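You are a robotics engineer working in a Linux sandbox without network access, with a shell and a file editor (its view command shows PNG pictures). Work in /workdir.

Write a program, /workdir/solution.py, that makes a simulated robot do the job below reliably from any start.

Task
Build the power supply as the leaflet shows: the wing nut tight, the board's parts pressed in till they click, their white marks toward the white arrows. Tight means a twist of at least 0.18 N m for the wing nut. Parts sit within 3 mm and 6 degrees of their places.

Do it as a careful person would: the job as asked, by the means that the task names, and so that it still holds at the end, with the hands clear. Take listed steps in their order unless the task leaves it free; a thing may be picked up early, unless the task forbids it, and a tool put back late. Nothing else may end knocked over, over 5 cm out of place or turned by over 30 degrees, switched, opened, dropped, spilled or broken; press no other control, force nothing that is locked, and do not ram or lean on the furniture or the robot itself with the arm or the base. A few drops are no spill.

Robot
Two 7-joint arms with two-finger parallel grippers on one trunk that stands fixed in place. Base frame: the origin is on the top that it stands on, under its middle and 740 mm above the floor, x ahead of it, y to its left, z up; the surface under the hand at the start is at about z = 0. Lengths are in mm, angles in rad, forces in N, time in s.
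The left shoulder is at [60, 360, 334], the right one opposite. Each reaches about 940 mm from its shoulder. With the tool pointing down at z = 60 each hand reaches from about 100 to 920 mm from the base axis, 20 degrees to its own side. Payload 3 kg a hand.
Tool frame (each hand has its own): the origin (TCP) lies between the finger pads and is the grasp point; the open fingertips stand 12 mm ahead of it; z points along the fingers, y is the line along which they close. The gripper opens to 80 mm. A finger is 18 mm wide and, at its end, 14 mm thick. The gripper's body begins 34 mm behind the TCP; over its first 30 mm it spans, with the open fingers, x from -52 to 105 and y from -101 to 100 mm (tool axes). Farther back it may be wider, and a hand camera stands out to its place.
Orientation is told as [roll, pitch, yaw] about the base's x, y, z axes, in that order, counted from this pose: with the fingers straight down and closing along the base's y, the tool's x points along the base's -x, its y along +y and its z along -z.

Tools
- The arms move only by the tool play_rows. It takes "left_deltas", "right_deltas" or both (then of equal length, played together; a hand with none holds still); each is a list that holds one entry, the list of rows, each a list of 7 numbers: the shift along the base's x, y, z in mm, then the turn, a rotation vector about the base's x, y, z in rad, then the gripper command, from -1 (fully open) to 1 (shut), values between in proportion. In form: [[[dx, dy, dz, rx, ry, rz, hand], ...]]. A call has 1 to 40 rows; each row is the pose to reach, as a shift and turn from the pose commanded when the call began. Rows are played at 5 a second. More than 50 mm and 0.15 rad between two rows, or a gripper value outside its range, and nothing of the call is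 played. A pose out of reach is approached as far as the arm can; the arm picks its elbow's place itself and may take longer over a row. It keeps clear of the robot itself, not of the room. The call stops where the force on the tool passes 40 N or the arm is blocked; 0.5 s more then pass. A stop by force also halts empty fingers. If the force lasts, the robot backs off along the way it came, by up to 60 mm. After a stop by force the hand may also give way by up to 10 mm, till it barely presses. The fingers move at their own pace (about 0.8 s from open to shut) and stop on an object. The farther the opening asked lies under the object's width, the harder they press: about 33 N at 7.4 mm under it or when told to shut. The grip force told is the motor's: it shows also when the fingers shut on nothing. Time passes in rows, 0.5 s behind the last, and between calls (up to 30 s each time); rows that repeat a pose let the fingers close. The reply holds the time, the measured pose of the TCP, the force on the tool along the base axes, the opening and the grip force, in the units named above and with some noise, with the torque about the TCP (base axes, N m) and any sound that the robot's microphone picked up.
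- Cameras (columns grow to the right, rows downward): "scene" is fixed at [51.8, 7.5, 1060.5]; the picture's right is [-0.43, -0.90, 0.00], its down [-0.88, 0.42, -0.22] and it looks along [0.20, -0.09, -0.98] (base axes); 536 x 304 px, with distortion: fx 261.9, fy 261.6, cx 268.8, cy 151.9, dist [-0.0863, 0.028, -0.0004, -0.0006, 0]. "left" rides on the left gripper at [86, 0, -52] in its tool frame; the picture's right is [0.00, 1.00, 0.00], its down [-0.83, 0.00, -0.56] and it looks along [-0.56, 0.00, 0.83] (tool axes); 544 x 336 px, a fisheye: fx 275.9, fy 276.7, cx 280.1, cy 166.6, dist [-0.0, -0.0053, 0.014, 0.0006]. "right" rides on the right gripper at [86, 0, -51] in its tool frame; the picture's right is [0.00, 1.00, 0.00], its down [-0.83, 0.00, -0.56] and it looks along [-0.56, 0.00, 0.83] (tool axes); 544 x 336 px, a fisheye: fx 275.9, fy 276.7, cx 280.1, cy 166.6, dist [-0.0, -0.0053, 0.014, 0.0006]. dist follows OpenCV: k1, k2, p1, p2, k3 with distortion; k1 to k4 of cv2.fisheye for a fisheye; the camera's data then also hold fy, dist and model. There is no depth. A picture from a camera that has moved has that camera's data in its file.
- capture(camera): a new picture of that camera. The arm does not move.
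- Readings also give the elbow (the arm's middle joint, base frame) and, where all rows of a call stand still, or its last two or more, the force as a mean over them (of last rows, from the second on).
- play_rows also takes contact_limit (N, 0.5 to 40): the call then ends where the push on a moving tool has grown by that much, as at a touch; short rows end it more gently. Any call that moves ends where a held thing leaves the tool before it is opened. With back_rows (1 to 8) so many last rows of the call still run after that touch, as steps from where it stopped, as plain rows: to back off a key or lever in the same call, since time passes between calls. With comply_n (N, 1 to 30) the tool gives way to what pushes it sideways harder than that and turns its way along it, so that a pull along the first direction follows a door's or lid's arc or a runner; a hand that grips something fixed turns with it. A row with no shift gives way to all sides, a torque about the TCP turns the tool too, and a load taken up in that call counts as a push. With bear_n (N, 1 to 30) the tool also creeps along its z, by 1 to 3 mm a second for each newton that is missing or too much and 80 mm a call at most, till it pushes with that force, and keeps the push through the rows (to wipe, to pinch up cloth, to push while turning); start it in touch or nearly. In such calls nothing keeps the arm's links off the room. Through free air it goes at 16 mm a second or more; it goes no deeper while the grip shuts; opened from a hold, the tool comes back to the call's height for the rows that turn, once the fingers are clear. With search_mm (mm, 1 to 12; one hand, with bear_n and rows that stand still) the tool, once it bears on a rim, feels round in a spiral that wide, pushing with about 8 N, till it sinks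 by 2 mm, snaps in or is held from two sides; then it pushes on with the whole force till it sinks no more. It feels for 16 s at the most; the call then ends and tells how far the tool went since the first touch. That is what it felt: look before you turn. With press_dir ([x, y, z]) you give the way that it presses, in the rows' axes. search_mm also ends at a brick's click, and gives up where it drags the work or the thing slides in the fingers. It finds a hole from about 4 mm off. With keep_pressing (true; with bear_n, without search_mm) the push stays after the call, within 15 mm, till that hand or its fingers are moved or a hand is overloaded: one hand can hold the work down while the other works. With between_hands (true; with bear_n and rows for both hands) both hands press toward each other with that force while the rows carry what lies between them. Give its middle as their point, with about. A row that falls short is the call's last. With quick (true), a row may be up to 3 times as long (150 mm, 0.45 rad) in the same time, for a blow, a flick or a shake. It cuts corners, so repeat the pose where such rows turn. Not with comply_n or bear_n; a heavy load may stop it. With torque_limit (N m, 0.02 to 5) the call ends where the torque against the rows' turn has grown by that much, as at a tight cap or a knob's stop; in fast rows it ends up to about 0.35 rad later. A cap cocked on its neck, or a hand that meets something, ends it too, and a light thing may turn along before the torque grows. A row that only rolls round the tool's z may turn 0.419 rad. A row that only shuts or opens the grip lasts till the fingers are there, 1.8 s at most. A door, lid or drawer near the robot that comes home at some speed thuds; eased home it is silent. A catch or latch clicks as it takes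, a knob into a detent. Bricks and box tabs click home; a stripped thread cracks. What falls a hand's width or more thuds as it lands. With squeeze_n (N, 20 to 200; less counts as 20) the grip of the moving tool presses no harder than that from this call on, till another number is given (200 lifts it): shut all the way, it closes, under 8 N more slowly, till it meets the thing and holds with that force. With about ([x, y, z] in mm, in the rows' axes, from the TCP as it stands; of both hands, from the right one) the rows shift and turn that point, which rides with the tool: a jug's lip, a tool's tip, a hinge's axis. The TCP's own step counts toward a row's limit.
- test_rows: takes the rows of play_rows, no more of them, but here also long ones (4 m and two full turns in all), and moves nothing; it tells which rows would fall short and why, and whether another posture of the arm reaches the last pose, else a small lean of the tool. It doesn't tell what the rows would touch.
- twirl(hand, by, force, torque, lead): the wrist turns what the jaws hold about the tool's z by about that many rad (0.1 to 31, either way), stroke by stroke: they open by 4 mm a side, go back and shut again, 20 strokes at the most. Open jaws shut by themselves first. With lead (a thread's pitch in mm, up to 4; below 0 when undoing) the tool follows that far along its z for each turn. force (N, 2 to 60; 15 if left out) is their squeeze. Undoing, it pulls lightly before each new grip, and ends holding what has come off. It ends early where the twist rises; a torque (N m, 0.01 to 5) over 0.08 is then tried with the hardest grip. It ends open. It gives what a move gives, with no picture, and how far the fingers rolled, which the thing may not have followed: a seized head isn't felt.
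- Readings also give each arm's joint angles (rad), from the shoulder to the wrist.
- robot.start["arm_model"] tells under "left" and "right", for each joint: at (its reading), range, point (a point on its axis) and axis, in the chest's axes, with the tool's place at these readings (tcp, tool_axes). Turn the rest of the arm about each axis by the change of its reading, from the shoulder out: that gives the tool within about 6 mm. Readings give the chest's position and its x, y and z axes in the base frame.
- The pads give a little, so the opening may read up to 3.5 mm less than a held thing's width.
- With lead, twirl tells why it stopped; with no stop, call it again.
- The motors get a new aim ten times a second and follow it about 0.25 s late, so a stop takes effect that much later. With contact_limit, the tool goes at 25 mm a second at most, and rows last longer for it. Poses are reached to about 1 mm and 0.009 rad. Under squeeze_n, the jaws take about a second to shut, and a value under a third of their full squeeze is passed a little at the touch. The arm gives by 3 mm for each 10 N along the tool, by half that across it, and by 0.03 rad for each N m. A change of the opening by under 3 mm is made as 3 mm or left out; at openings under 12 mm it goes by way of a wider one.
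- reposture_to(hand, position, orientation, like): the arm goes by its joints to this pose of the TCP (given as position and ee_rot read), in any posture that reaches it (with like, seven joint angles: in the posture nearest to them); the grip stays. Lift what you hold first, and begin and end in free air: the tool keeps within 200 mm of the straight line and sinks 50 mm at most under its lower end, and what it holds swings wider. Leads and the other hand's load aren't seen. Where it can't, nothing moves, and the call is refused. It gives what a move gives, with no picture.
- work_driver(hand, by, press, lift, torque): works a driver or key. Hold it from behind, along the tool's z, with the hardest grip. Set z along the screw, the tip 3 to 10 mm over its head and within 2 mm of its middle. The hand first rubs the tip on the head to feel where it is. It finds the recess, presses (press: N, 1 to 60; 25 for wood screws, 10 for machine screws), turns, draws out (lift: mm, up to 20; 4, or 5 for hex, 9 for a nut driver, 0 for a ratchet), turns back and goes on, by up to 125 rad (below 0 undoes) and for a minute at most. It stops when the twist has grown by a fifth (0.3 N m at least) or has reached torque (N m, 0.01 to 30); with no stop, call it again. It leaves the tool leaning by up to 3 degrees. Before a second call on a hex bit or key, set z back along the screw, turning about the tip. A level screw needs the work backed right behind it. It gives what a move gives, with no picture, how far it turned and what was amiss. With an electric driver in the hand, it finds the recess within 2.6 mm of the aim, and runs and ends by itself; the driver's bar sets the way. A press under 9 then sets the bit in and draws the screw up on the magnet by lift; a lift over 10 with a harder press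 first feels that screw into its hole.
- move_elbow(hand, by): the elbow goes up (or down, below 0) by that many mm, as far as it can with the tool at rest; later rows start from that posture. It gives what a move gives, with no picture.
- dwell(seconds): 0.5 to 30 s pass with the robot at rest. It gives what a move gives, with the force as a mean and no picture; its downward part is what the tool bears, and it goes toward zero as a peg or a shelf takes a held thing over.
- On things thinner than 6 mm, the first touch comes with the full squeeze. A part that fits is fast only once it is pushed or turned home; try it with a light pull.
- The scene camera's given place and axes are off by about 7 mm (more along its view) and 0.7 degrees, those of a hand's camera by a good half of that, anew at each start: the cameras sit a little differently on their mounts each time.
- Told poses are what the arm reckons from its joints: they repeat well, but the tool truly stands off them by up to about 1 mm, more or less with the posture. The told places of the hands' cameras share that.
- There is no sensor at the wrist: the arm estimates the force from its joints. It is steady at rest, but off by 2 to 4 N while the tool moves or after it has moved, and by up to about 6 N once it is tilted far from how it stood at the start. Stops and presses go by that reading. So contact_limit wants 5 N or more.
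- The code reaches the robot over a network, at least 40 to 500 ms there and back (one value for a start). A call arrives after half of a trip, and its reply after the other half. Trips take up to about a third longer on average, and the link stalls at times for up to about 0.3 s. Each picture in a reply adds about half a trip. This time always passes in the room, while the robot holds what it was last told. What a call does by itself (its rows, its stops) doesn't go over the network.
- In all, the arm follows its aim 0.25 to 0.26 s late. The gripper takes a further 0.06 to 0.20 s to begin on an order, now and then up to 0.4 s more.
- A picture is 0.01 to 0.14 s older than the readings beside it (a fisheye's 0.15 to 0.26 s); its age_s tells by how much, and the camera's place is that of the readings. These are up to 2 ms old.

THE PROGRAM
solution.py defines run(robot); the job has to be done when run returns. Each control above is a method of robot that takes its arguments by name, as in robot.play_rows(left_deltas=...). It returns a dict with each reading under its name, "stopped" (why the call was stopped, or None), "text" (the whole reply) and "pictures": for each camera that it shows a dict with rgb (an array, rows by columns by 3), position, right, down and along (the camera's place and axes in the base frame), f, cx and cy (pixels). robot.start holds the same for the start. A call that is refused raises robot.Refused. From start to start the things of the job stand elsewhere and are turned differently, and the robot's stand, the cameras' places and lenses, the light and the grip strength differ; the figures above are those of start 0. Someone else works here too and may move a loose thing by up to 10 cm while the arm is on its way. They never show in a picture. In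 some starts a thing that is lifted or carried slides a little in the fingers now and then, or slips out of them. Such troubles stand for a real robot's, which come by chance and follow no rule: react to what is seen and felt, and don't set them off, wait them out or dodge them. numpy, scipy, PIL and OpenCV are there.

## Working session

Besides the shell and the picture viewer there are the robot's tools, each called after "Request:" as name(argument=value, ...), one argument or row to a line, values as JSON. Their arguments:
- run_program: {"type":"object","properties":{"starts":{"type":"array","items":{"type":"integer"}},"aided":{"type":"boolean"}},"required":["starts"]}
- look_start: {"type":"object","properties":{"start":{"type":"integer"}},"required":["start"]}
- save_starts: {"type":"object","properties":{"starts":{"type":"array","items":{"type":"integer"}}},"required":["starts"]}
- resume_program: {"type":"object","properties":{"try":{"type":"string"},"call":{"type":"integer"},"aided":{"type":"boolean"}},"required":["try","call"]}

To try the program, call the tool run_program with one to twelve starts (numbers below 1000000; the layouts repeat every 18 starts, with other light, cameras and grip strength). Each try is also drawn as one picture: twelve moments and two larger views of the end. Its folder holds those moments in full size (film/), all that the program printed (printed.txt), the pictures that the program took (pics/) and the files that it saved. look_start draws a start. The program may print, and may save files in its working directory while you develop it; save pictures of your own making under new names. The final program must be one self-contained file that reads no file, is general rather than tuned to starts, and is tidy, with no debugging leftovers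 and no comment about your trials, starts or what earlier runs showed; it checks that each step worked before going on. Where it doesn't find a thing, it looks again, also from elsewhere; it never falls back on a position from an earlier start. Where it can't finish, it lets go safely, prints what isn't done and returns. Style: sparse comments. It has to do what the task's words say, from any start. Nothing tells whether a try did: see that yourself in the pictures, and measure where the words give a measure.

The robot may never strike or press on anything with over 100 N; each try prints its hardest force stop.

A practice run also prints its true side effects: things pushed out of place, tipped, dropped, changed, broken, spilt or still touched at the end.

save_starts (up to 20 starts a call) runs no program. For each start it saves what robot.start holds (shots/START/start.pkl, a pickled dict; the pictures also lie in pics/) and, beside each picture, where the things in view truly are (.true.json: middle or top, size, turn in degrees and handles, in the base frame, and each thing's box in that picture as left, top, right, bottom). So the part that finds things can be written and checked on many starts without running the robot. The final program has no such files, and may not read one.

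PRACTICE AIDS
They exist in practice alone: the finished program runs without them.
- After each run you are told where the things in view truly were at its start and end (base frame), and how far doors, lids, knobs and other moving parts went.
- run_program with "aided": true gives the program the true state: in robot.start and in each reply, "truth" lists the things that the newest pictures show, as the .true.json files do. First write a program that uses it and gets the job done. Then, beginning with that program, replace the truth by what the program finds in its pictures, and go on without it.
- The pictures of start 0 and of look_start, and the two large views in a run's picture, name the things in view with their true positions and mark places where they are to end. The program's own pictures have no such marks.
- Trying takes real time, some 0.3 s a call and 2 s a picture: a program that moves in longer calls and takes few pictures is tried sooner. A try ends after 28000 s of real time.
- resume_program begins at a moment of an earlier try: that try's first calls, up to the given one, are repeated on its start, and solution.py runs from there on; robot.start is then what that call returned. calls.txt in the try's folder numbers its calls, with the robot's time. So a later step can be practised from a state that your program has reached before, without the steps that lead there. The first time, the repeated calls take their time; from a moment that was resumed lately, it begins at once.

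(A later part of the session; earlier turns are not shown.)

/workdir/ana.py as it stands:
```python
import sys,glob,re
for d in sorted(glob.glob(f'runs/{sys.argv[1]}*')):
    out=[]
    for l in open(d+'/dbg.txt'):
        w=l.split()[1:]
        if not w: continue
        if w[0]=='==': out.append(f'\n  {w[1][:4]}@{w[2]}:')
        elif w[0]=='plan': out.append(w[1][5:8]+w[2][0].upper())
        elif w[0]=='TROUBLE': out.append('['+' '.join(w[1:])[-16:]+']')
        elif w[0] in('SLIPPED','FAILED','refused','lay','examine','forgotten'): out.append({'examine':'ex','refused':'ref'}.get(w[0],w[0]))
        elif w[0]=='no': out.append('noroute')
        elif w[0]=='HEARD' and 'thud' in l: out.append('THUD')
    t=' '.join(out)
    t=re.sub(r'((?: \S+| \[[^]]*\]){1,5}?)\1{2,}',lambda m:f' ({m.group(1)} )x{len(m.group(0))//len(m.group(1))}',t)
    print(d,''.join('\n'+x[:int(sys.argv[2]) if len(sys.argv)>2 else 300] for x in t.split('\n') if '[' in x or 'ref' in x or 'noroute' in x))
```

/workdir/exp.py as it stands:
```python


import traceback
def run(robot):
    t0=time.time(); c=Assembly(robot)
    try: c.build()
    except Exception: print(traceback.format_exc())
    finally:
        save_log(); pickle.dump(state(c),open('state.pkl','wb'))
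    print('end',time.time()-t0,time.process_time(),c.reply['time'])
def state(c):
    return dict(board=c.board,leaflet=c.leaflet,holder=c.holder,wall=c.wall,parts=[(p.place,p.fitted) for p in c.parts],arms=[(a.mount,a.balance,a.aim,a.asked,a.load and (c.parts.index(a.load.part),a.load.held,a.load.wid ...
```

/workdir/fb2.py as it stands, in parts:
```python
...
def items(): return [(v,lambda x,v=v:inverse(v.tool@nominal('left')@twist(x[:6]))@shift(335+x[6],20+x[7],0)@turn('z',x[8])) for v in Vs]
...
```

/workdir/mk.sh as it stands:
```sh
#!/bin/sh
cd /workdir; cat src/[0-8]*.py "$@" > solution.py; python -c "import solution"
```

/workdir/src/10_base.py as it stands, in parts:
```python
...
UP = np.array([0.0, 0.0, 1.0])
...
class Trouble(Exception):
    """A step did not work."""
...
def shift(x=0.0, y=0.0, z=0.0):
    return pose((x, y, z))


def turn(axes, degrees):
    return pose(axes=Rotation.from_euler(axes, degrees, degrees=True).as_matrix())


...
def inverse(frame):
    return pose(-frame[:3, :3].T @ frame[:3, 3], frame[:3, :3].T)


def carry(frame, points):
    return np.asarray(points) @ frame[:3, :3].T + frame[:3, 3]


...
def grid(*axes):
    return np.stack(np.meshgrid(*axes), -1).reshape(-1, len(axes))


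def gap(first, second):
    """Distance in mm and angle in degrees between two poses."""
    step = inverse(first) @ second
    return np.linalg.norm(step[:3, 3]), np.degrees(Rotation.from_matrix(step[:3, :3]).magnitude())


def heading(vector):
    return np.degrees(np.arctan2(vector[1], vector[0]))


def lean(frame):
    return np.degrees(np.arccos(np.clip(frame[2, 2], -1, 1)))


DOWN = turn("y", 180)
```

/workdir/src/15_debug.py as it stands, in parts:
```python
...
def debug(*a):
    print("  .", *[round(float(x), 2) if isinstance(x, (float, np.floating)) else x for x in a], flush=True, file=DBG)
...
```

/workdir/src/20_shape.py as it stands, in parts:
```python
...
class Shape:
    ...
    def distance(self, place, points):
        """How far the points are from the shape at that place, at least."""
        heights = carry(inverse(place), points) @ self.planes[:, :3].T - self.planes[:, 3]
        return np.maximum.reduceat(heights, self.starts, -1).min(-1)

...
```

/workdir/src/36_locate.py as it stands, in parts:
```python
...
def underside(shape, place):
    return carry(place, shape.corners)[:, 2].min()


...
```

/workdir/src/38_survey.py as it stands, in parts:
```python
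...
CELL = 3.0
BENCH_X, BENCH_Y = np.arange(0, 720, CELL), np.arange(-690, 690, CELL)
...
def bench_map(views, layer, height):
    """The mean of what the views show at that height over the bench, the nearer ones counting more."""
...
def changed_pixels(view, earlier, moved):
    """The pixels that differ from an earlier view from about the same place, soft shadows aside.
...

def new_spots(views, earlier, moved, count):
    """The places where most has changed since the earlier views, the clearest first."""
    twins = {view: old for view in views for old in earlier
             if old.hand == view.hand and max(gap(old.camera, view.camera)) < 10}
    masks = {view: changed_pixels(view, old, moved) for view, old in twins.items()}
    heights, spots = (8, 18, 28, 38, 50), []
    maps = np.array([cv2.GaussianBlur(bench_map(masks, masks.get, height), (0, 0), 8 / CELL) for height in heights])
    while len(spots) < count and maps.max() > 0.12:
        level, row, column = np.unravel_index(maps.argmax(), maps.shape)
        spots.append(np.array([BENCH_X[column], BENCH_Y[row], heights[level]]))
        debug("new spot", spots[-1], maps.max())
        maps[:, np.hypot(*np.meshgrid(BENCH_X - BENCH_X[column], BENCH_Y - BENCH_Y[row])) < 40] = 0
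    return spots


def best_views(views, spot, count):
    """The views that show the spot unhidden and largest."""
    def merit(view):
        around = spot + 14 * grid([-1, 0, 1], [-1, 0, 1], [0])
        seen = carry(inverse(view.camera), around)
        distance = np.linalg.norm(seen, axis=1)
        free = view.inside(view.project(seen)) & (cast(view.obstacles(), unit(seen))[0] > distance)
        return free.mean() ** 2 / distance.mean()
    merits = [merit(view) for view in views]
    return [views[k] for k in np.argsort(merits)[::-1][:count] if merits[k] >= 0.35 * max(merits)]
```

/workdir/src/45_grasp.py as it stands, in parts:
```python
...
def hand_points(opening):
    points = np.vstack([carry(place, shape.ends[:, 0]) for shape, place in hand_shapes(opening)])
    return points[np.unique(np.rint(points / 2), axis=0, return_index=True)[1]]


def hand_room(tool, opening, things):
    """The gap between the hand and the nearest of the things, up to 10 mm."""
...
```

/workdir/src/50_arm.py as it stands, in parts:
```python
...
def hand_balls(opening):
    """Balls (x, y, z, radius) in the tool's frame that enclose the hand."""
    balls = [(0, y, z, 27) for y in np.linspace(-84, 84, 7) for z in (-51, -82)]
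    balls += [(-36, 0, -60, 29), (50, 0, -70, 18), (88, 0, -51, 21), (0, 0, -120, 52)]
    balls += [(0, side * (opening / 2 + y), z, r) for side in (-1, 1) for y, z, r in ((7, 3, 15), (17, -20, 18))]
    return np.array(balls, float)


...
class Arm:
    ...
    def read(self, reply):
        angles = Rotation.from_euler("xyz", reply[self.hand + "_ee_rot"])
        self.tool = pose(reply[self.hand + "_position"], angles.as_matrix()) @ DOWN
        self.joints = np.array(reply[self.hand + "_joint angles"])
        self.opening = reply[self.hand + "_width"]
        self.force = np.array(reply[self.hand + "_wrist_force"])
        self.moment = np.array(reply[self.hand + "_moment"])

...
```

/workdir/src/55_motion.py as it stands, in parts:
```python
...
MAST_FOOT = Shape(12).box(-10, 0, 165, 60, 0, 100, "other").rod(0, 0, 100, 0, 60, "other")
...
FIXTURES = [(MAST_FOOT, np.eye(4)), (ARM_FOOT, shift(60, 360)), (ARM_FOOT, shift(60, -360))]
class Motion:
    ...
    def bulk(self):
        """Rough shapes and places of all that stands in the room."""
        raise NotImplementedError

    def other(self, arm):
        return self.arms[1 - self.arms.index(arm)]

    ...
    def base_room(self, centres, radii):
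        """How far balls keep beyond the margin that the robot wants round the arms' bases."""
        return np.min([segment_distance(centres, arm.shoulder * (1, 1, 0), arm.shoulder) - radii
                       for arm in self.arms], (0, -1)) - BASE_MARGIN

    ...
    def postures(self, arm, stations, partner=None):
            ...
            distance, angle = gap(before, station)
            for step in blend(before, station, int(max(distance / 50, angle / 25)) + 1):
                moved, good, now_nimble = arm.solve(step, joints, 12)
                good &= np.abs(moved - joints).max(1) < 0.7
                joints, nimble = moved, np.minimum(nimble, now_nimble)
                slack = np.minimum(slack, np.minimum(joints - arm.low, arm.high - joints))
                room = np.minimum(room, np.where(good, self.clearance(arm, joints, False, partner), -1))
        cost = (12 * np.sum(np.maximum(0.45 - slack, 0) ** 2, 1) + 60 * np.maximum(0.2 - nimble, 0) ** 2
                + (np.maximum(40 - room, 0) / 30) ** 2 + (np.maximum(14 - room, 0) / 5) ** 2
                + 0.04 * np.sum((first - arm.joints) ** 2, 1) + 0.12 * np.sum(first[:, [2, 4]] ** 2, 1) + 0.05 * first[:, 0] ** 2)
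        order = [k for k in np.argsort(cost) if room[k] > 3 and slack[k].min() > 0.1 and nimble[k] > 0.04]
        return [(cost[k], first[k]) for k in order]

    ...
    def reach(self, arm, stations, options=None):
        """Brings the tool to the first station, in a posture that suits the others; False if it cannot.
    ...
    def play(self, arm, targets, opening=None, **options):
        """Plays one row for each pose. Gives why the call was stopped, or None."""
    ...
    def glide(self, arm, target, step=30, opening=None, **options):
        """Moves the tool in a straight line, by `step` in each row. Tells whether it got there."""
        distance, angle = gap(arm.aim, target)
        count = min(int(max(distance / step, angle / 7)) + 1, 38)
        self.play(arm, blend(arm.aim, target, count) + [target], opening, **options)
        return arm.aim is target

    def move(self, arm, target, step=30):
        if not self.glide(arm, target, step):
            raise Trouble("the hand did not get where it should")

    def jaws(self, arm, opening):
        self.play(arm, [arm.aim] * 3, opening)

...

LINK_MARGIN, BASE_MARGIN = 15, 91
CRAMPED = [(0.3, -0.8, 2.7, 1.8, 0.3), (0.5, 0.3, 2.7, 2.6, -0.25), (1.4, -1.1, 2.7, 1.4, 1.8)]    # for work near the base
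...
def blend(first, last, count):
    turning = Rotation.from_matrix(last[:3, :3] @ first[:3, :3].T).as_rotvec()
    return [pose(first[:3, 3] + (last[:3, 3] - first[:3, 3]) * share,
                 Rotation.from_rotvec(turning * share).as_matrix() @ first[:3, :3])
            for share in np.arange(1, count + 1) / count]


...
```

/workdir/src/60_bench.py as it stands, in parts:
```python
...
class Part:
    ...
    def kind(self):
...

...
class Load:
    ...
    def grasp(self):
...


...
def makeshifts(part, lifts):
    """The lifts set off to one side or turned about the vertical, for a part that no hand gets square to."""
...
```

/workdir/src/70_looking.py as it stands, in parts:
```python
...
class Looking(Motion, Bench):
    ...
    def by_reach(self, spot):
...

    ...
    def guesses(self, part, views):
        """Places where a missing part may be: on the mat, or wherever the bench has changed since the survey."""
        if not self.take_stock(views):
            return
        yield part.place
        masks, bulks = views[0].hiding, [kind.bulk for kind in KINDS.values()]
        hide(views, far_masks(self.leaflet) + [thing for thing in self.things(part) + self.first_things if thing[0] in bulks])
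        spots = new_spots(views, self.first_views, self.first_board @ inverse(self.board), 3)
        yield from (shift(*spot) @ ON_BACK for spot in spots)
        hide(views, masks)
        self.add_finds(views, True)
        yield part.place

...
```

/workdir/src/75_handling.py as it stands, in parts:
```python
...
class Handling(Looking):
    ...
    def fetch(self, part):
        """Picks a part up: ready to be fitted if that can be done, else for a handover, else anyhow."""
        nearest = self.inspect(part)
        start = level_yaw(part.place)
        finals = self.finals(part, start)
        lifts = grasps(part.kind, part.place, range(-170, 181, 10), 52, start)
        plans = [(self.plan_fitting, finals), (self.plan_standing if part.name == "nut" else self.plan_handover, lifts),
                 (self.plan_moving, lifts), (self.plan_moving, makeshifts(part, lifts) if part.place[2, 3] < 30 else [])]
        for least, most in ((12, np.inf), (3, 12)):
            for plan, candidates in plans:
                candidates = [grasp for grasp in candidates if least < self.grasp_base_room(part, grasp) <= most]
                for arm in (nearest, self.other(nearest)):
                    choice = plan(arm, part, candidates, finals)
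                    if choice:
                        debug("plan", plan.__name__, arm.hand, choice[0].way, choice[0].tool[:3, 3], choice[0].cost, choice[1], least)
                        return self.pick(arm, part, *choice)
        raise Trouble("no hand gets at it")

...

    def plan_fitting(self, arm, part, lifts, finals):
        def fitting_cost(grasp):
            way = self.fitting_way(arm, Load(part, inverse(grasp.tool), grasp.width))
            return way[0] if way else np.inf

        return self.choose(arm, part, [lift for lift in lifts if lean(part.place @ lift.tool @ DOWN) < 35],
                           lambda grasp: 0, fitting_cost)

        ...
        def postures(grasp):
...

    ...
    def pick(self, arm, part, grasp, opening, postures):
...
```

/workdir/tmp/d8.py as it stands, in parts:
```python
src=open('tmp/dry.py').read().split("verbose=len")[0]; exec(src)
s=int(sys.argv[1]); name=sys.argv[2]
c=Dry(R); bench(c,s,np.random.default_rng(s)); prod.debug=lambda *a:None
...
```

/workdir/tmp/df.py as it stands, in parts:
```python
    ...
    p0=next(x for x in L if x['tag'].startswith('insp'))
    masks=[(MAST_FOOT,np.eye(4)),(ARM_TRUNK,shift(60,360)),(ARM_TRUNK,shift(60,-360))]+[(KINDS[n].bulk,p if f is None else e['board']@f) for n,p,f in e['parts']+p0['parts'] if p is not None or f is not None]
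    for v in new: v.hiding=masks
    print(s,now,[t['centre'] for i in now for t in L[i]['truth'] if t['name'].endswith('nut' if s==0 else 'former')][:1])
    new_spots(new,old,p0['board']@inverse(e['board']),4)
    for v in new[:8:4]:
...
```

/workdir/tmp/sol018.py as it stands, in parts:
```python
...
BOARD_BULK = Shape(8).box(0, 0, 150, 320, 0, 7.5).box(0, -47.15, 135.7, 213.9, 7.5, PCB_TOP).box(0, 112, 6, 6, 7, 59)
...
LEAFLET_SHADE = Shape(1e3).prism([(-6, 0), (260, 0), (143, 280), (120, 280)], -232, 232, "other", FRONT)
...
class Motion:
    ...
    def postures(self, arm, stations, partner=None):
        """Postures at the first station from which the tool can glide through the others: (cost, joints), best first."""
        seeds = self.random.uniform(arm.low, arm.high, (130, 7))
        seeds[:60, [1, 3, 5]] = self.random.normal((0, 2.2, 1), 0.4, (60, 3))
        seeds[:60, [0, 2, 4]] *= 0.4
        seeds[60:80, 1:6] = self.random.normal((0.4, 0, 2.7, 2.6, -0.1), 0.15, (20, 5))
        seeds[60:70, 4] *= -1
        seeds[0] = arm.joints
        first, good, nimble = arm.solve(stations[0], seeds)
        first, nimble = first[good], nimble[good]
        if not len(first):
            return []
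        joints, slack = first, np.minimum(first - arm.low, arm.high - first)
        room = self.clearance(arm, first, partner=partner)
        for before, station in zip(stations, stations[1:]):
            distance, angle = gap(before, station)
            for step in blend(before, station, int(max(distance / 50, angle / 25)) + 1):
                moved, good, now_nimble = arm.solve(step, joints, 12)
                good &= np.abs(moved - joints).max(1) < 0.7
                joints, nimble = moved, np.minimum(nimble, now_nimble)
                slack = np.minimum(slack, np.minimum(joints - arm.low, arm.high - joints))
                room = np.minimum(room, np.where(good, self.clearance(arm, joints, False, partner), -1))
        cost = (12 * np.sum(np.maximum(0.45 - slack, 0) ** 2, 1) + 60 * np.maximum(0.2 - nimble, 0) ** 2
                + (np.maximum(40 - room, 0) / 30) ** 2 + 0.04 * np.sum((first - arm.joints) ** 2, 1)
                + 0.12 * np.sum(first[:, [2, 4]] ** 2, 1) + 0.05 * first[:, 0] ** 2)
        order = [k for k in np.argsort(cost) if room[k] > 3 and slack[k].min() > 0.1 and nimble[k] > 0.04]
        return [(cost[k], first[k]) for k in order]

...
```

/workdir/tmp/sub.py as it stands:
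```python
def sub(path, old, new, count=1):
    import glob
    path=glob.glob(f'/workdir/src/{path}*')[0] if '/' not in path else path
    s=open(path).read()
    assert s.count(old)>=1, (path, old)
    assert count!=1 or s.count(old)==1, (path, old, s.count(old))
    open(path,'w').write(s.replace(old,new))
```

```bash
cd /workdir && python - <<'EOF'
exec(open('tmp/sub.py').read())
sub('55','LINK_MARGIN, BASE_MARGIN = 15, 91','LINK_MARGIN, BASE_MARGIN = 15, 99')
sub('55','''                + (np.maximum(40 - room, 0) / 30) ** 2 + (np.maximum(14 - room, 0) / 5) ** 2
                + 0.04 * np.sum((first - arm.joints) ** 2, 1) + 0.12 * np.sum(first[:, [2, 4]] ** 2, 1) + 0.05 * first[:, 0] ** 2)''','''                + (np.maximum(40 - room, 0) / 30) ** 2 + 0.04 * np.sum((first - arm.joints) ** 2, 1)
                + 0.12 * np.sum(first[:, [2, 4]] ** 2, 1) + 0.05 * first[:, 0] ** 2)''')
s=open('src/75_handling.py').read(); a=s.index('        plans = [(self.plan_fitting'); b=s.index('    def plan_fitting(')
s=s[:a]+'''        on_mat = underside(part.kind.shape, part.place) < 4
        for plan, candidates in ((self.plan_fitting, finals), (self.plan_standing if part.name == "nut" else self.plan_handover, lifts),
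                                 (self.plan_moving, lifts), (self.plan_moving, makeshifts(part, lifts) if on_mat else [])):
            candidates = [grasp for grasp in candidates if self.off_bases(part.place @ grasp.tool, grasp.width)]
            for arm in (nearest, self.other(nearest)):
                choice = plan(arm, part, candidates, finals)
                if choice:
                    debug("plan", plan.__name__, arm.hand, choice[0].way, choice[0].tool[:3, 3], choice[0].cost, choice[1])
                    return self.pick(arm, part, *choice)
        if not on_mat or not self.drag(part):
            raise Trouble("no hand gets at it")

    def off_bases(self, tool, opening):
        balls = hand_balls(opening)
        return self.base_room(carry(tool, balls[:, :3]), balls[:, 3]) > 4

    def drag(self, part):
        """Draws a part toward the open, with the fingertips on its top. False if there is no way."""
        things, axis = self.things(part) + FIXTURES, part.place[:3, 1 if part.name == "fuse" else 2]
        rolls = abs(axis[2]) < 0.3 and (part.name == "fuse" or not part.kind.pinches[0].yaws)
        steps = [turn("z", heading(axis) + yaw)[:3, 0] * 50 for yaw in range(0, 360, 180 if rolls else 30)]

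        def openness(step):
            outline = carry(shift(*step + 3 * UP) @ part.place, part.kind.bulk.corners)
            room = min(shape.distance(place, outline).min() for shape, place in things)
            return min(room, 30) + min(self.base_room(outline, 0), 90) if room > 3 else -np.inf

        step = max(steps, key=lambda step: min(openness(step), openness(step / 2) + 30))
        top = shift(*part.place[:2, 3], carry(part.place, part.kind.bulk.corners)[:, 2].max())
        tools = [top @ turn("z", yaw) @ turn("y", tilt) @ DOWN @ shift(x=9 * np.sign(tilt), z=-12)
                 for tilt in (0, 15, -15, 25, -25, 35, -35) for yaw in range(0, 360, 15)]
        for tool in tools if openness(step) > 0 else []:
            stations = [shift(z=50) @ tool, tool, shift(*step / 2) @ tool, shift(*step) @ tool]
            if all(self.off_bases(each, 0) and hand_room(each, 0, things) > 5 for each in stations):
                for arm in self.by_reach(top[:3, 3]):
                    if self.postures(arm, stations):
                        debug("drag", arm.hand, step, lean(tool @ DOWN), heading(tool[:, 0]))
                        self.jaws(arm, 0)
                        if self.reach(arm, stations):
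                            self.move(arm, shift(z=6) @ tool)
                            self.glide(arm, shift(z=-3) @ tool, 1, contact_limit=5)
                            self.play(arm, blend(arm.aim, shift(*step) @ arm.aim, 20), bear_n=6, press_dir=[0, 0, -1])
                            self.glide(arm, shift(z=50) @ arm.aim, 15)
                            part.place = shift(*step * 0.6) @ part.place
                            return True
        return False

'''+s[b:]
open('src/75_handling.py','w').write(s)
sub('tmp/dry.py',"        if a[0]=='lay'","        if a[0]=='drag': c.notes.append(f'drag{a[1][0]}{a[2][:2].round()}{a[3]:.0f}/{a[4]:.0f}')\n        if a[0]=='lay'")
EOF
python - <<'EOF'
import sys; sys.path.insert(0,'/workdir')
from devlib import *
T=turn('y',25)@DOWN@shift(x=9,z=-12); print(carry(T,hand_points(0.0))[:,2].min()); T=turn('y',-25)@DOWN@shift(x=-9,z=-12); print(carry(T,hand_points(0.0))[:,2].min())
EOF
export OMP_NUM_THREADS=1; (timeout 570 python tmp/dry.py "[8,2,3]" > tmp/dry_a.txt 2>&1 &  timeout 570 python tmp/dry.py "[26,14,9]" > tmp/dry_b.txt 2>&1; wait); cat tmp/dry_a.txt tmp/dry_b.txt
```

```text
0.0
0.0
8 seat vl1 movR14 K104 lay0 vr2 fitR 14s | toro vl2 hanL 32s | nut vl2 staL lay15 vl2 fitR 10s | capa vr1 no hand gets at it vr1 no hand gets at it vr1 no hand gets at it vr1 no hand gets at it vr1 no hand gets at it vr1 no hand gets at it FAILED 31s | fuse vr2 movR lay12 vr2 hanR 13s
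2 nut vr2 staR lay18 vl2 fitL 7s | capa vr1 hanR short:pick209 10s | fuse vr1 movR K104 short:pick209 lay0 vr2 fitR 8s
3 seat vl1 fitR K104 6s | nut vl2 staL lay18 vl2 fitL 6s | capa vr1 movR lay0 vr2 fitR 10s | sink vr2 movR lay0 vr2 hanR 20s
26 seat vl1 movR14 K104 lay0 vr2 fitR 12s | toro vl2 hanL 32s | nut vl2 staL lay15 vl2 fitR 10s | capa vr1 no hand gets at it vr1 no hand gets at it vr1 no hand gets at it vr1 no hand gets at it vr1 no hand gets at it vr1 no hand gets at it FAILED 32s | capa vr1 movR lay0 vr2 hanR 13s | fuse vr2 movR lay12 vr2 hanR 13s | rela vr2 hanR short:pick209 12s
14 nut vl2 staL lay21 vl2 fitR 9s
9 nut vl2 staL lay18 vl2 fitL 7s | capa vr2 movR lay0 vl2 hanL 18s | capa vr1 movR lay0 vl2 fitL hid-0.5 9s | sink vr2 hanR short:pick209 13s | knob vr1 movR lay12 vr2 hanR 13s | plug vr2 movR lay0 vr2 hanR 12s
```

```bash
cd /workdir && cat > tmp/d9.py <<'EOF'
exec(open('tmp/d8.py').read().split("start=level")[0])
things=c.things(part)+FIXTURES; axis=part.place[:3,2]
for sg in (1,-1):
  for f in (.5,1):
    o=carry(shift(*axis*50*sg*f+3*UP)@part.place,part.kind.bulk.corners); print(sg,f,[round(sh.distance(p,o).min()) for sh,p in things],c.base_room(o,0))
step=axis*50; out=[]
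for along in (0,12):
  top=shift(*part.place[:2,3]+axis[:2]*along,24.3)
  for tilt in (0,15,-15,25,-25,35,-35,45,-45):
    for yaw in range(0,360,15):
        T=top@turn('z',yaw)@turn('y',tilt)@DOWN@shift(x=9*np.sign(tilt),z=-12); st=[shift(z=50)@T,T,shift(*step/2)@T,shift(*step)@T]; B=hand_balls(0)
        k=min(c.base_room(carry(x,B[:,:3]),B[:,3]) for x in st)
        if k>0: out.append((along,tilt,yaw,round(k),[round(hand_room(x,0,things)) for x in st],[round(min([x for x,_ in c.postures(a,st)],default=99),1) for a in c.arms]))
for o in out: print(*o)
EOF
OMP_NUM_THREADS=1 python tmp/d9.py 8 capacitor
```

```text
[ 173.   -281.     12.26] 105.00000000000001 -165.00000000000003 [('capacitor', array([ 173., -281.])), ('capacitor', array([  73., -196.])), ('card', array([ 258., -267.])), ('fuse', array([ 306., -314.])), ('plug', array([ 174., -142.]))] [ 260. -295.] 0.0
1 0.5 [93, 272, 499, 50, 356, 355, 359, 347, 57, 69, 164, 83, 143, 347, 66, 203, 498, 52] 28.35175124229262
1 1 [69, 276, 505, 56, 334, 334, 338, 323, 35, 75, 174, 97, 168, 360, 41, 179, 474, 65] 39.89340366850692
-1 0.5 [142, 265, 486, 37, 399, 399, 403, 395, 104, 56, 144, 85, 93, 321, 116, 252, 547, 44] 18.569768512958902
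-1 1 [166, 262, 479, 30, 421, 420, 424, 419, 127, 60, 133, 91, 68, 314, 140, 276, 571, 44] 19.590143222438087
0 -25 180 0 [10, -2, -2, 0] [99, 99]
0 -25 195 0 [10, -2, 0, 8] [99, 99]
0 -25 240 1 [10, 5, 4, 4] [99, 99]
0 -35 180 10 [8, -8, -10, -8] [99, 99]
0 -35 195 14 [6, -8, -8, -8] [1.9, 99]
0 -35 210 14 [6, -8, -8, -5] [1.9, 99]
0 -35 225 14 [10, -6, -5, 2] [1.1, 99]
0 -35 240 14 [10, 0, 0, 1] [1.4, 99]
0 -35 255 8 [10, 0, 0, 0] [99, 99]
0 45 75 1 [10, -5, -2, 10] [99, 99]
0 -45 180 19 [3, -11, -8, -7] [99, 99]
0 -45 195 22 [-3, -10, -7, -7] [99, 99]
0 -45 210 24 [-2, -11, -7, -8] [99, 99]
0 -45 225 23 [10, -11, -9, -2] [1.2, 99]
0 -45 240 21 [10, -4, -4, -6] [1.5, 99]
0 -45 255 18 [10, -4, -5, -10] [99, 99]
12 -25 195 5 [10, -9, 9, 7] [1.8, 99]
12 -25 210 4 [10, 7, 7, 7] [1.8, 99]
12 -25 225 4 [10, 6, 7, 8] [1.8, 99]
12 -25 240 5 [10, 4, 5, 6] [1.7, 99]
12 -25 255 6 [10, 4, 6, 10] [1.9, 99]
12 -35 180 10 [7, -8, -11, -8] [99, 99]
12 -35 195 19 [6, -10, -8, -8] [1.9, 99]
12 -35 210 19 [10, -8, -8, 0] [1.8, 99]
12 -35 225 19 [10, -5, 2, 4] [0.9, 99]
12 -35 240 19 [10, 0, 0, 2] [0.9, 99]
12 -35 255 18 [10, 0, 2, 0] [2.2, 99]
12 45 0 5 [10, -3, 1, 7] [1.8, 99]
12 45 15 1 [10, -3, 7, 10] [99, 99]
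12 45 60 0 [10, -5, -4, 2] [99, 99]
12 45 75 4 [10, -4, 6, 10] [2.6, 99]
12 45 90 5 [10, 6, 10, 10] [99, 99]
12 -45 180 19 [0, -10, -11, -8] [99, 99]
12 -45 195 26 [-3, -11, -8, -8] [99, 99]
12 -45 210 27 [8, -11, -10, -5] [1.8, 99]
12 -45 225 28 [10, -11, -7, -4] [0.9, 99]
12 -45 240 26 [10, -4, -4, -7] [1.1, 99]
12 -45 255 25 [10, -4, -10, -10] [2.5, 99]
12 -45 270 5 [10, -4, -10, -2] [99, 99]
```

```bash
cd /workdir && python - <<'EOF'
exec(open('tmp/sub.py').read())
sub('75','top = shift(*part.place[:2, 3], carry(','top = shift(*part.place[:2, 3] + 0.26 * rolls * step[:2], carry(')
sub('75','for tilt in (0, 15, -15, 25, -25, 35, -35) for yaw','for tilt in (0, 15, -15, 28, -28, 35, -35) for yaw')
sub('75','hand_room(each, 0, things) > 5 for each','hand_room(each, 0, things) > 3 for each')
EOF
export OMP_NUM_THREADS=1; (timeout 570 python tmp/dry.py "[8,26,44]" capacitor > tmp/dry_a.txt 2>&1 &  timeout 570 python tmp/df.py > tmp/dry_b.txt 2>&1; wait); cat tmp/dry_a.txt tmp/dry_b.txt
```

```text
8 capa vr1 dragl[-13.  48.]28/30 vr1 movR lay0 vr2 fitR 17s | capa vr1 hanL 8s
26 capa vr1 dragl[-13.  48.]28/30 vr1 movR lay0 vr2 fitR 14s | capa vr1 movR lay0 vr2 hanR 15s
44 capa vr1 dragl[-13.  48.]28/30 vr1 movR lay0 vr2 fitR 16s | capa vr1 movR lay0 vr2 hanR 15s
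8 [170, 171, 172, 173, 174, 175, 176, 177] [[317.0, 119.0, 22.0]]
new spot [318. 132.  28.] 0.9517625990382502
new spot [ 681. -690.   50.] 0.9371680121011242
new spot [ 678. -648.   50.] 0.9159112603545554
new spot [ 717. -471.   28.] 0.8473486498017478
0 [371, 372, 373, 374, 375, 376, 377, 378] [[447.0, 47.0, 15.0]]
new spot [600. 636.  50.] 0.9613813499074354
new spot [636. 654.  50.] 0.9550396912016156
new spot [609. 183.  28.] 0.9509752510413765
new spot [660. 687.  50.] 0.9460590052552602
```

```bash
cd /workdir && python - <<'EOF'
exec(open('tmp/sub.py').read())
s=open('src/38_survey.py').read(); a=s.index('def new_spots('); b=s.index('def best_views(')
s=s[:a]+'''def new_spots(views, earlier, board, earlier_board, count):
    """The places where most has changed since the earlier views, the clearest first. Those near the board count more."""
    twins = {view: old for view in views for old in earlier
             if old.hand == view.hand and max(gap(old.camera, view.camera)) < 10}
    masks = {view: changed_pixels(view, old, earlier_board @ inverse(board)) for view, old in twins.items()}
    heights, spots = (8, 18, 28, 38, 50), []
    maps = [bench_map(masks, masks.get, height) for height in heights]
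    maps = np.array([cv2.GaussianBlur(each, (0, 0), 8 / CELL) - cv2.GaussianBlur(each, (0, 0), 40 / CELL) for each in maps])
    maps *= 0.5 ** (BOARD_BULK.distance(board, grid(BENCH_X, BENCH_Y, [5])).reshape(maps.shape[1:]).clip(0) / 200)
    while len(spots) < count and maps.max() > 0.08:
        level, row, column = np.unravel_index(maps.argmax(), maps.shape)
        spots.append(np.array([BENCH_X[column], BENCH_Y[row], heights[level]]))
        debug("new spot", spots[-1], maps.max())
        maps[:, np.hypot(*np.meshgrid(BENCH_X - BENCH_X[column], BENCH_Y - BENCH_Y[row])) < 40] = 0
    return spots


'''+s[b:]
open('src/38_survey.py','w').write(s)
sub('70','self.first_views, self.first_board @ inverse(self.board), 3)','self.first_views, self.board, self.first_board, 3)')
sub('tmp/df.py',"new_spots(new,old,p0['board']@inverse(e['board']),4)","new_spots(new,old,e['board'],p0['board'],4)")
sub('tmp/df.py',"masks=[(MAST_FOOT","masks=[(LEAFLET_SHADE,e['fixed'][0]),(MAST_FOOT")
EOF
OMP_NUM_THREADS=1 python tmp/df.py
```

```text
8 [170, 171, 172, 173, 174, 175, 176, 177] [[317.0, 119.0, 22.0]]
new spot [315. 132.  28.] 0.6883605190390514
new spot [324.  93.  28.] 0.4725848557794452
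new spot [519. 249.  50.] 0.39364922077741565
new spot [ 678. -432.   50.] 0.21500975932585137
0 [371, 372, 373, 374, 375, 376, 377, 378] [[447.0, 47.0, 15.0]]
new spot [525. -96.  18.] 0.5660063450969605
new spot [447.  45.  18.] 0.49067483811381674
new spot [ 534. -246.   50.] 0.4092014172034431
new spot [588. 156.  50.] 0.3189345162367209
```

```bash
cd /workdir && sed -i 's/self.board, self.first_board, 3)/self.board, self.first_board, 4)/' src/70_looking.py && ./mk.sh exp.py && python -m pyflakes solution.py 2>/dev/null | head
```

```text
(no output)
```

Request:
run_program(
  starts=[26,32,27,19],
  aided=true,
)

```text
start 26: the program ran to its end; ended at 2635 s after 1262 calls; force stops 0; side effects: none; picture: runs/029_start26/film.png
truly, at the start (base frame, mm): transformer seat middle [105.0, 240.0, 8.0], turned 71.0 degrees; toroid transformer middle [356.0, 388.0, 14.0], turned 101.0 degrees; clamp disc middle [523.0, 229.0, 8.0], turned 156.0 degrees; wing nut middle [546.0, 353.0, 7.0], turned 16.0 degrees; can capacitor middle [73.0, -196.0, 13.0], turned 125.0 degrees; can capacitor middle [173.0, -281.0, 13.0], turned 105.0 degrees; regulator card middle [257.0, -267.0, 35.0], turned -90.0 degrees; heat sink middle [367.0, -266.0, 11.0], turned -99.0 degrees; plug-in relay middle [269.0, -424.0, 19.0], turned -78.0 degrees; pointer knob middle [529.0, -375.0, 10.0], turned 44.0 degrees; terminal plug middle [174.0, -142.0, 8.0], turned -157.0 degrees; power supply leaflet middle [559.0, -47.0, 133.0], turned -84.0 degrees; parts holder middle [260.0, -295.0, 11.0], turned -90.0 degrees
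truly, at the end (base frame, mm): transformer seat middle [286.0, 131.0, 16.0], turned 110.0 degrees; toroid transformer middle [286.0, 132.0, 26.0], turned -66.0 degrees; clamp disc middle [286.0, 131.0, 41.0], turned 21.0 degrees; wing nut middle [285.0, 131.0, 57.0], turned -165.0 degrees; can capacitor middle [321.0, 1.0, 40.0], turned -92.0 degrees; can capacitor middle [321.0, 53.0, 40.0], turned -89.0 degrees; regulator card middle [319.0, -51.0, 41.0], turned -90.0 degrees; heat sink middle [321.0, -105.0, 31.0], turned 90.0 degrees; cartridge fuse middle [249.0, 54.0, 30.0], turned -90.0 degrees; plug-in relay middle [249.0, 1.0, 36.0], turned -91.0 degrees; pointer knob middle [249.0, -50.0, 35.0], turned -92.0 degrees; terminal plug middle [249.0, -105.0, 31.0], turned -90.0 degrees
The power supply is built.
end 2487.279885292053 1360.693264445 2635.4

start 32: the program ran to its end; ended at 1375 s after 746 calls; force stops 0; side effects: none; picture: runs/029_start32/film.png
truly, at the start (base frame, mm): transformer seat middle [62.0, 188.0, 8.0], turned 59.0 degrees; toroid transformer middle [406.0, 319.0, 14.0], turned 89.0 degrees; clamp disc middle [423.0, 141.0, 8.0], turned 14.0 degrees; wing nut middle [264.0, 247.0, 7.0], turned -141.0 degrees; can capacitor middle [314.0, -419.0, 13.0], turned -78.0 degrees; can capacitor middle [405.0, -414.0, 13.0], turned -91.0 degrees; regulator card middle [198.0, -308.0, 35.0], turned -78.0 degrees; heat sink middle [301.0, -192.0, 11.0], turned -132.0 degrees; cartridge fuse middle [451.0, -232.0, 5.0], turned -152.0 degrees; plug-in relay middle [405.0, -62.0, 14.0], turned -43.0 degrees; pointer knob middle [391.0, -185.0, 10.0], turned 109.0 degrees; terminal plug middle [179.0, -171.0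, 8.0], turned -141.0 degrees; power supply leaflet middle [579.0, 89.0, 133.0], turned -90.0 degrees; power supply chassis middle [285.0, 20.0, 30.0], turned -90.0 degrees
truly, at the end (base frame, mm): transformer seat middle [285.0, 130.0, 16.0], turned -149.0 degrees; toroid transformer middle [286.0, 129.0, 26.0], turned 65.0 degrees; clamp disc middle [285.0, 130.0, 41.0], turned -15.0 degrees; wing nut middle [285.0, 130.0, 57.0], turned 21.0 degrees; can capacitor middle [321.0, 0.0, 40.0], turned -91.0 degrees; can capacitor middle [321.0, 52.0, 40.0], turned -91.0 degrees; regulator card middle [319.0, -52.0, 41.0], turned -90.0 degrees; heat sink middle [321.0, -106.0, 31.0], turned 90.0 degrees; cartridge fuse middle [249.0, 52.0, 30.0], turned -90.0 degrees; plug-in relay middle [249.0, 0.0, 36.0], turned -90.0 degrees; pointer knob middle [249.0, -52.0, 35.0], turned -89.0 degrees; terminal plug middle [249.0, -107.0, 31.0], turned -90.0 degrees
The power supply is built.
end 960.3046889305115 245.013536011 1375.2

start 27: the program ran to its end; ended at 2161 s after 997 calls; force stops 0; side effects: none; picture: runs/029_start27/film.png
truly, at the start (base frame, mm): transformer seat middle [497.0, 267.0, 8.0], turned 163.0 degrees; toroid transformer middle [165.0, -53.0, 14.0], turned -157.0 degrees; clamp disc middle [407.0, 179.0, 8.0], turned -177.0 degrees; can capacitor middle [200.0, -370.0, 13.0], turned -2.0 degrees; can capacitor middle [526.0, -211.0, 13.0], turned -94.0 degrees; regulator card middle [372.0, -384.0, 35.0], turned -88.0 degrees; heat sink middle [210.0, -532.0, 11.0], turned -146.0 degrees; cartridge fuse middle [452.0, -378.0, 5.0], turned 35.0 degrees; plug-in relay middle [516.0, -404.0, 14.0], turned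 123.0 degrees; pointer knob middle [182.0, -261.0, 10.0], turned 102.0 degrees; terminal plug middle [345.0, -499.0, 13.0], turned -2.0 degrees; power supply leaflet middle [667.0, -58.0, 133.0], turned -86.0 degrees; parts holder middle [376.0, -412.0, 11.0], turned -88.0 degrees; power supply chassis middle [385.0, -80.0, 30.0], turned -90.0 degrees
truly, at the end (base frame, mm): transformer seat middle [384.0, 33.0, 16.0], turned 75.0 degrees; toroid transformer middle [384.0, 32.0, 26.0], turned -103.0 degrees; clamp disc middle [384.0, 33.0, 41.0], turned -153.0 degrees; wing nut middle [384.0, 33.0, 57.0], turned 67.0 degrees; can capacitor middle [421.0, -97.0, 40.0], turned -88.0 degrees; can capacitor middle [420.0, -45.0, 40.0], turned -87.0 degrees; regulator card middle [418.0, -149.0, 41.0], turned -89.0 degrees; heat sink middle [421.0, -203.0, 31.0], turned 90.0 degrees; cartridge fuse middle [348.0, -44.0, 30.0], turned -90.0 degrees; plug-in relay middle [348.0, -97.0, 36.0], turned -90.0 degrees; pointer knob middle [349.0, -149.0, 35.0], turned -89.0 degrees; terminal plug middle [349.0, -203.0, 31.0], turned -89.0 degrees
The power supply is built.
end 1551.1608843803406 569.776193836 2160.5

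start 19: the program ran to its end; ended at 1756 s after 788 calls; force stops 0; side effects: none; picture: runs/029_start19/film.png
truly, at the start (base frame, mm): transformer seat middle [465.0, 452.0, 8.0], turned 172.0 degrees; toroid transformer middle [196.0, 138.0, 14.0], turned -172.0 degrees; clamp disc middle [427.0, 262.0, 8.0], turned 26.0 degrees; wing nut middle [607.0, 292.0, 7.0], turned 82.0 degrees; can capacitor middle [607.0, -318.0, 13.0], turned -22.0 degrees; can capacitor middle [516.0, -355.0, 13.0], turned -137.0 degrees; regulator card middle [400.0, -265.0, 35.0], turned -98.0 degrees; heat sink middle [372.0, -451.0, 11.0], turned 170.0 degrees; cartridge fuse middle [255.0, -150.0, 5.0], turned 30.0 degrees; plug-in relay middle [266.0, -375.0, 14.0], turned 73.0 degrees; pointer knob middle [530.0, -259.0, 10.0], turned 169.0 degrees; terminal plug middle [530.0, -163.0, 8.0], turned 162.0 degrees; power supply leaflet middle [662.0, 2.0, 133.0], turned -89.0 degrees; parts holder middle [399.0, -293.0, 11.0], turned -98.0 degrees; power supply chassis middle [385.0, 20.0, 30.0], turned -90.0 degrees
truly, at the end (base frame, mm): toroid transformer middle [385.0, 132.0, 26.0], turned 97.0 degrees; clamp disc middle [385.0, 132.0, 41.0], turned -71.0 degrees; wing nut middle [384.0, 132.0, 57.0], turned 169.0 degrees; can capacitor middle [421.0, 2.0, 40.0], turned -89.0 degrees; can capacitor middle [421.0, 54.0, 40.0], turned -92.0 degrees; regulator card middle [419.0, -49.0, 41.0], turned -90.0 degrees; heat sink middle [421.0, -104.0, 31.0], turned 90.0 degrees; cartridge fuse middle [349.0, 55.0, 30.0], turned -90.0 degrees; plug-in relay middle [349.0, 2.0, 36.0], turned -90.0 degrees; pointer knob middle [349.0, -50.0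, 35.0], turned -88.0 degrees; terminal plug middle [349.0, -104.0, 31.0], turned -90.0 degrees
The power supply is built.
end 1121.3714272975922 277.537046048 1755.8
```

```bash
cd /workdir && mkdir -p old/src9 && cp src/*.py old/src9/ && python ana.py 029 400; for s in 26 32 27 19; do grep "==" runs/029_start$s/dbg.txt | awk '{printf "%s:%s/%s ", substr($3,1,4),$4,int($5)}'; echo; done; cat runs/029_start26/printed.txt | tail -5 | cut -c1-300
```

```text
runs/029_start19 
  toro@59: fitL ( ref )x3 
  disc@69: [not where it was] fitL ref 
  fuse@225: fitR ref ref 
  rela@230: hanR ref 
  knob@244: fitR [slid in the jaws] ex 
runs/029_start26 
  seat@40: movR lay fitR SLIPPED [ out of the jaws] hanL [it has gone] [ hand gets at it] [ hand gets at it] hanL [t as they should] ex [t as they should] ex lay fitR lay fitR 
  toro@832: hanL THUD SLIPPED [ out of the jaws] fitR 
  nut@1117: staL [not get round it] staL [not get round it] staL lay fitR 
  capa@1160: movL [it has gone] movR lay hanR ( ref )x4 
  capa@1224: hanR [it has gone] movR lay hanR 
  rela@1316: hanR ( ref )x3 
  plug@1341: hanR ( ref )x3 [slid in the jaws] ex
runs/029_start27 
  toro@50: fitR SLIPPED [ out of the jaws] fitR 
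  nut@91: movL [slid in the jaws] SLIPPED [ out of the jaws] movL [t as they should] movL [slid in the jaws] ex lay staL lay ref fitL 
  sink@430: [not where it was] hanR 
  rela@473: hanR ref ref 
runs/029_start32 
  nut@95: movL lay ref ref staL lay fitR 
  capa@154: hanR ref ref 
  plug@228: hanR ref
seat:40/91 toro:832/776 disc:1067/1030 nut:1117/1179 capa:1160/1508 capa:1224/1848 card:1273/2058 sink:1279/2140 fuse:1298/2239 rela:1316/2344 knob:1334/2442 plug:1341/2507 
seat:45/91 toro:63/218 disc:81/295 nut:95/371 capa:124/678 capa:154/780 card:177/882 sink:184/958 fuse:200/1054 rela:205/1113 knob:221/1206 plug:228/1259 
seat:42/101 toro:50/178 disc:77/358 nut:91/447 capa:356/1004 capa:389/1196 card:424/1372 sink:430/1428 fuse:467/1643 rela:473/1706 knob:484/1809 plug:505/1960 
seat:42/109 toro:59/234 disc:69/298 nut:111/460 capa:137/782 capa:159/912 card:206/1132 sink:212/1192 fuse:225/1305 rela:230/1386 knob:244/1510 plug:252/1594 
The power supply is built.
end 2487.279885292053 1360.693264445 2635.4
```

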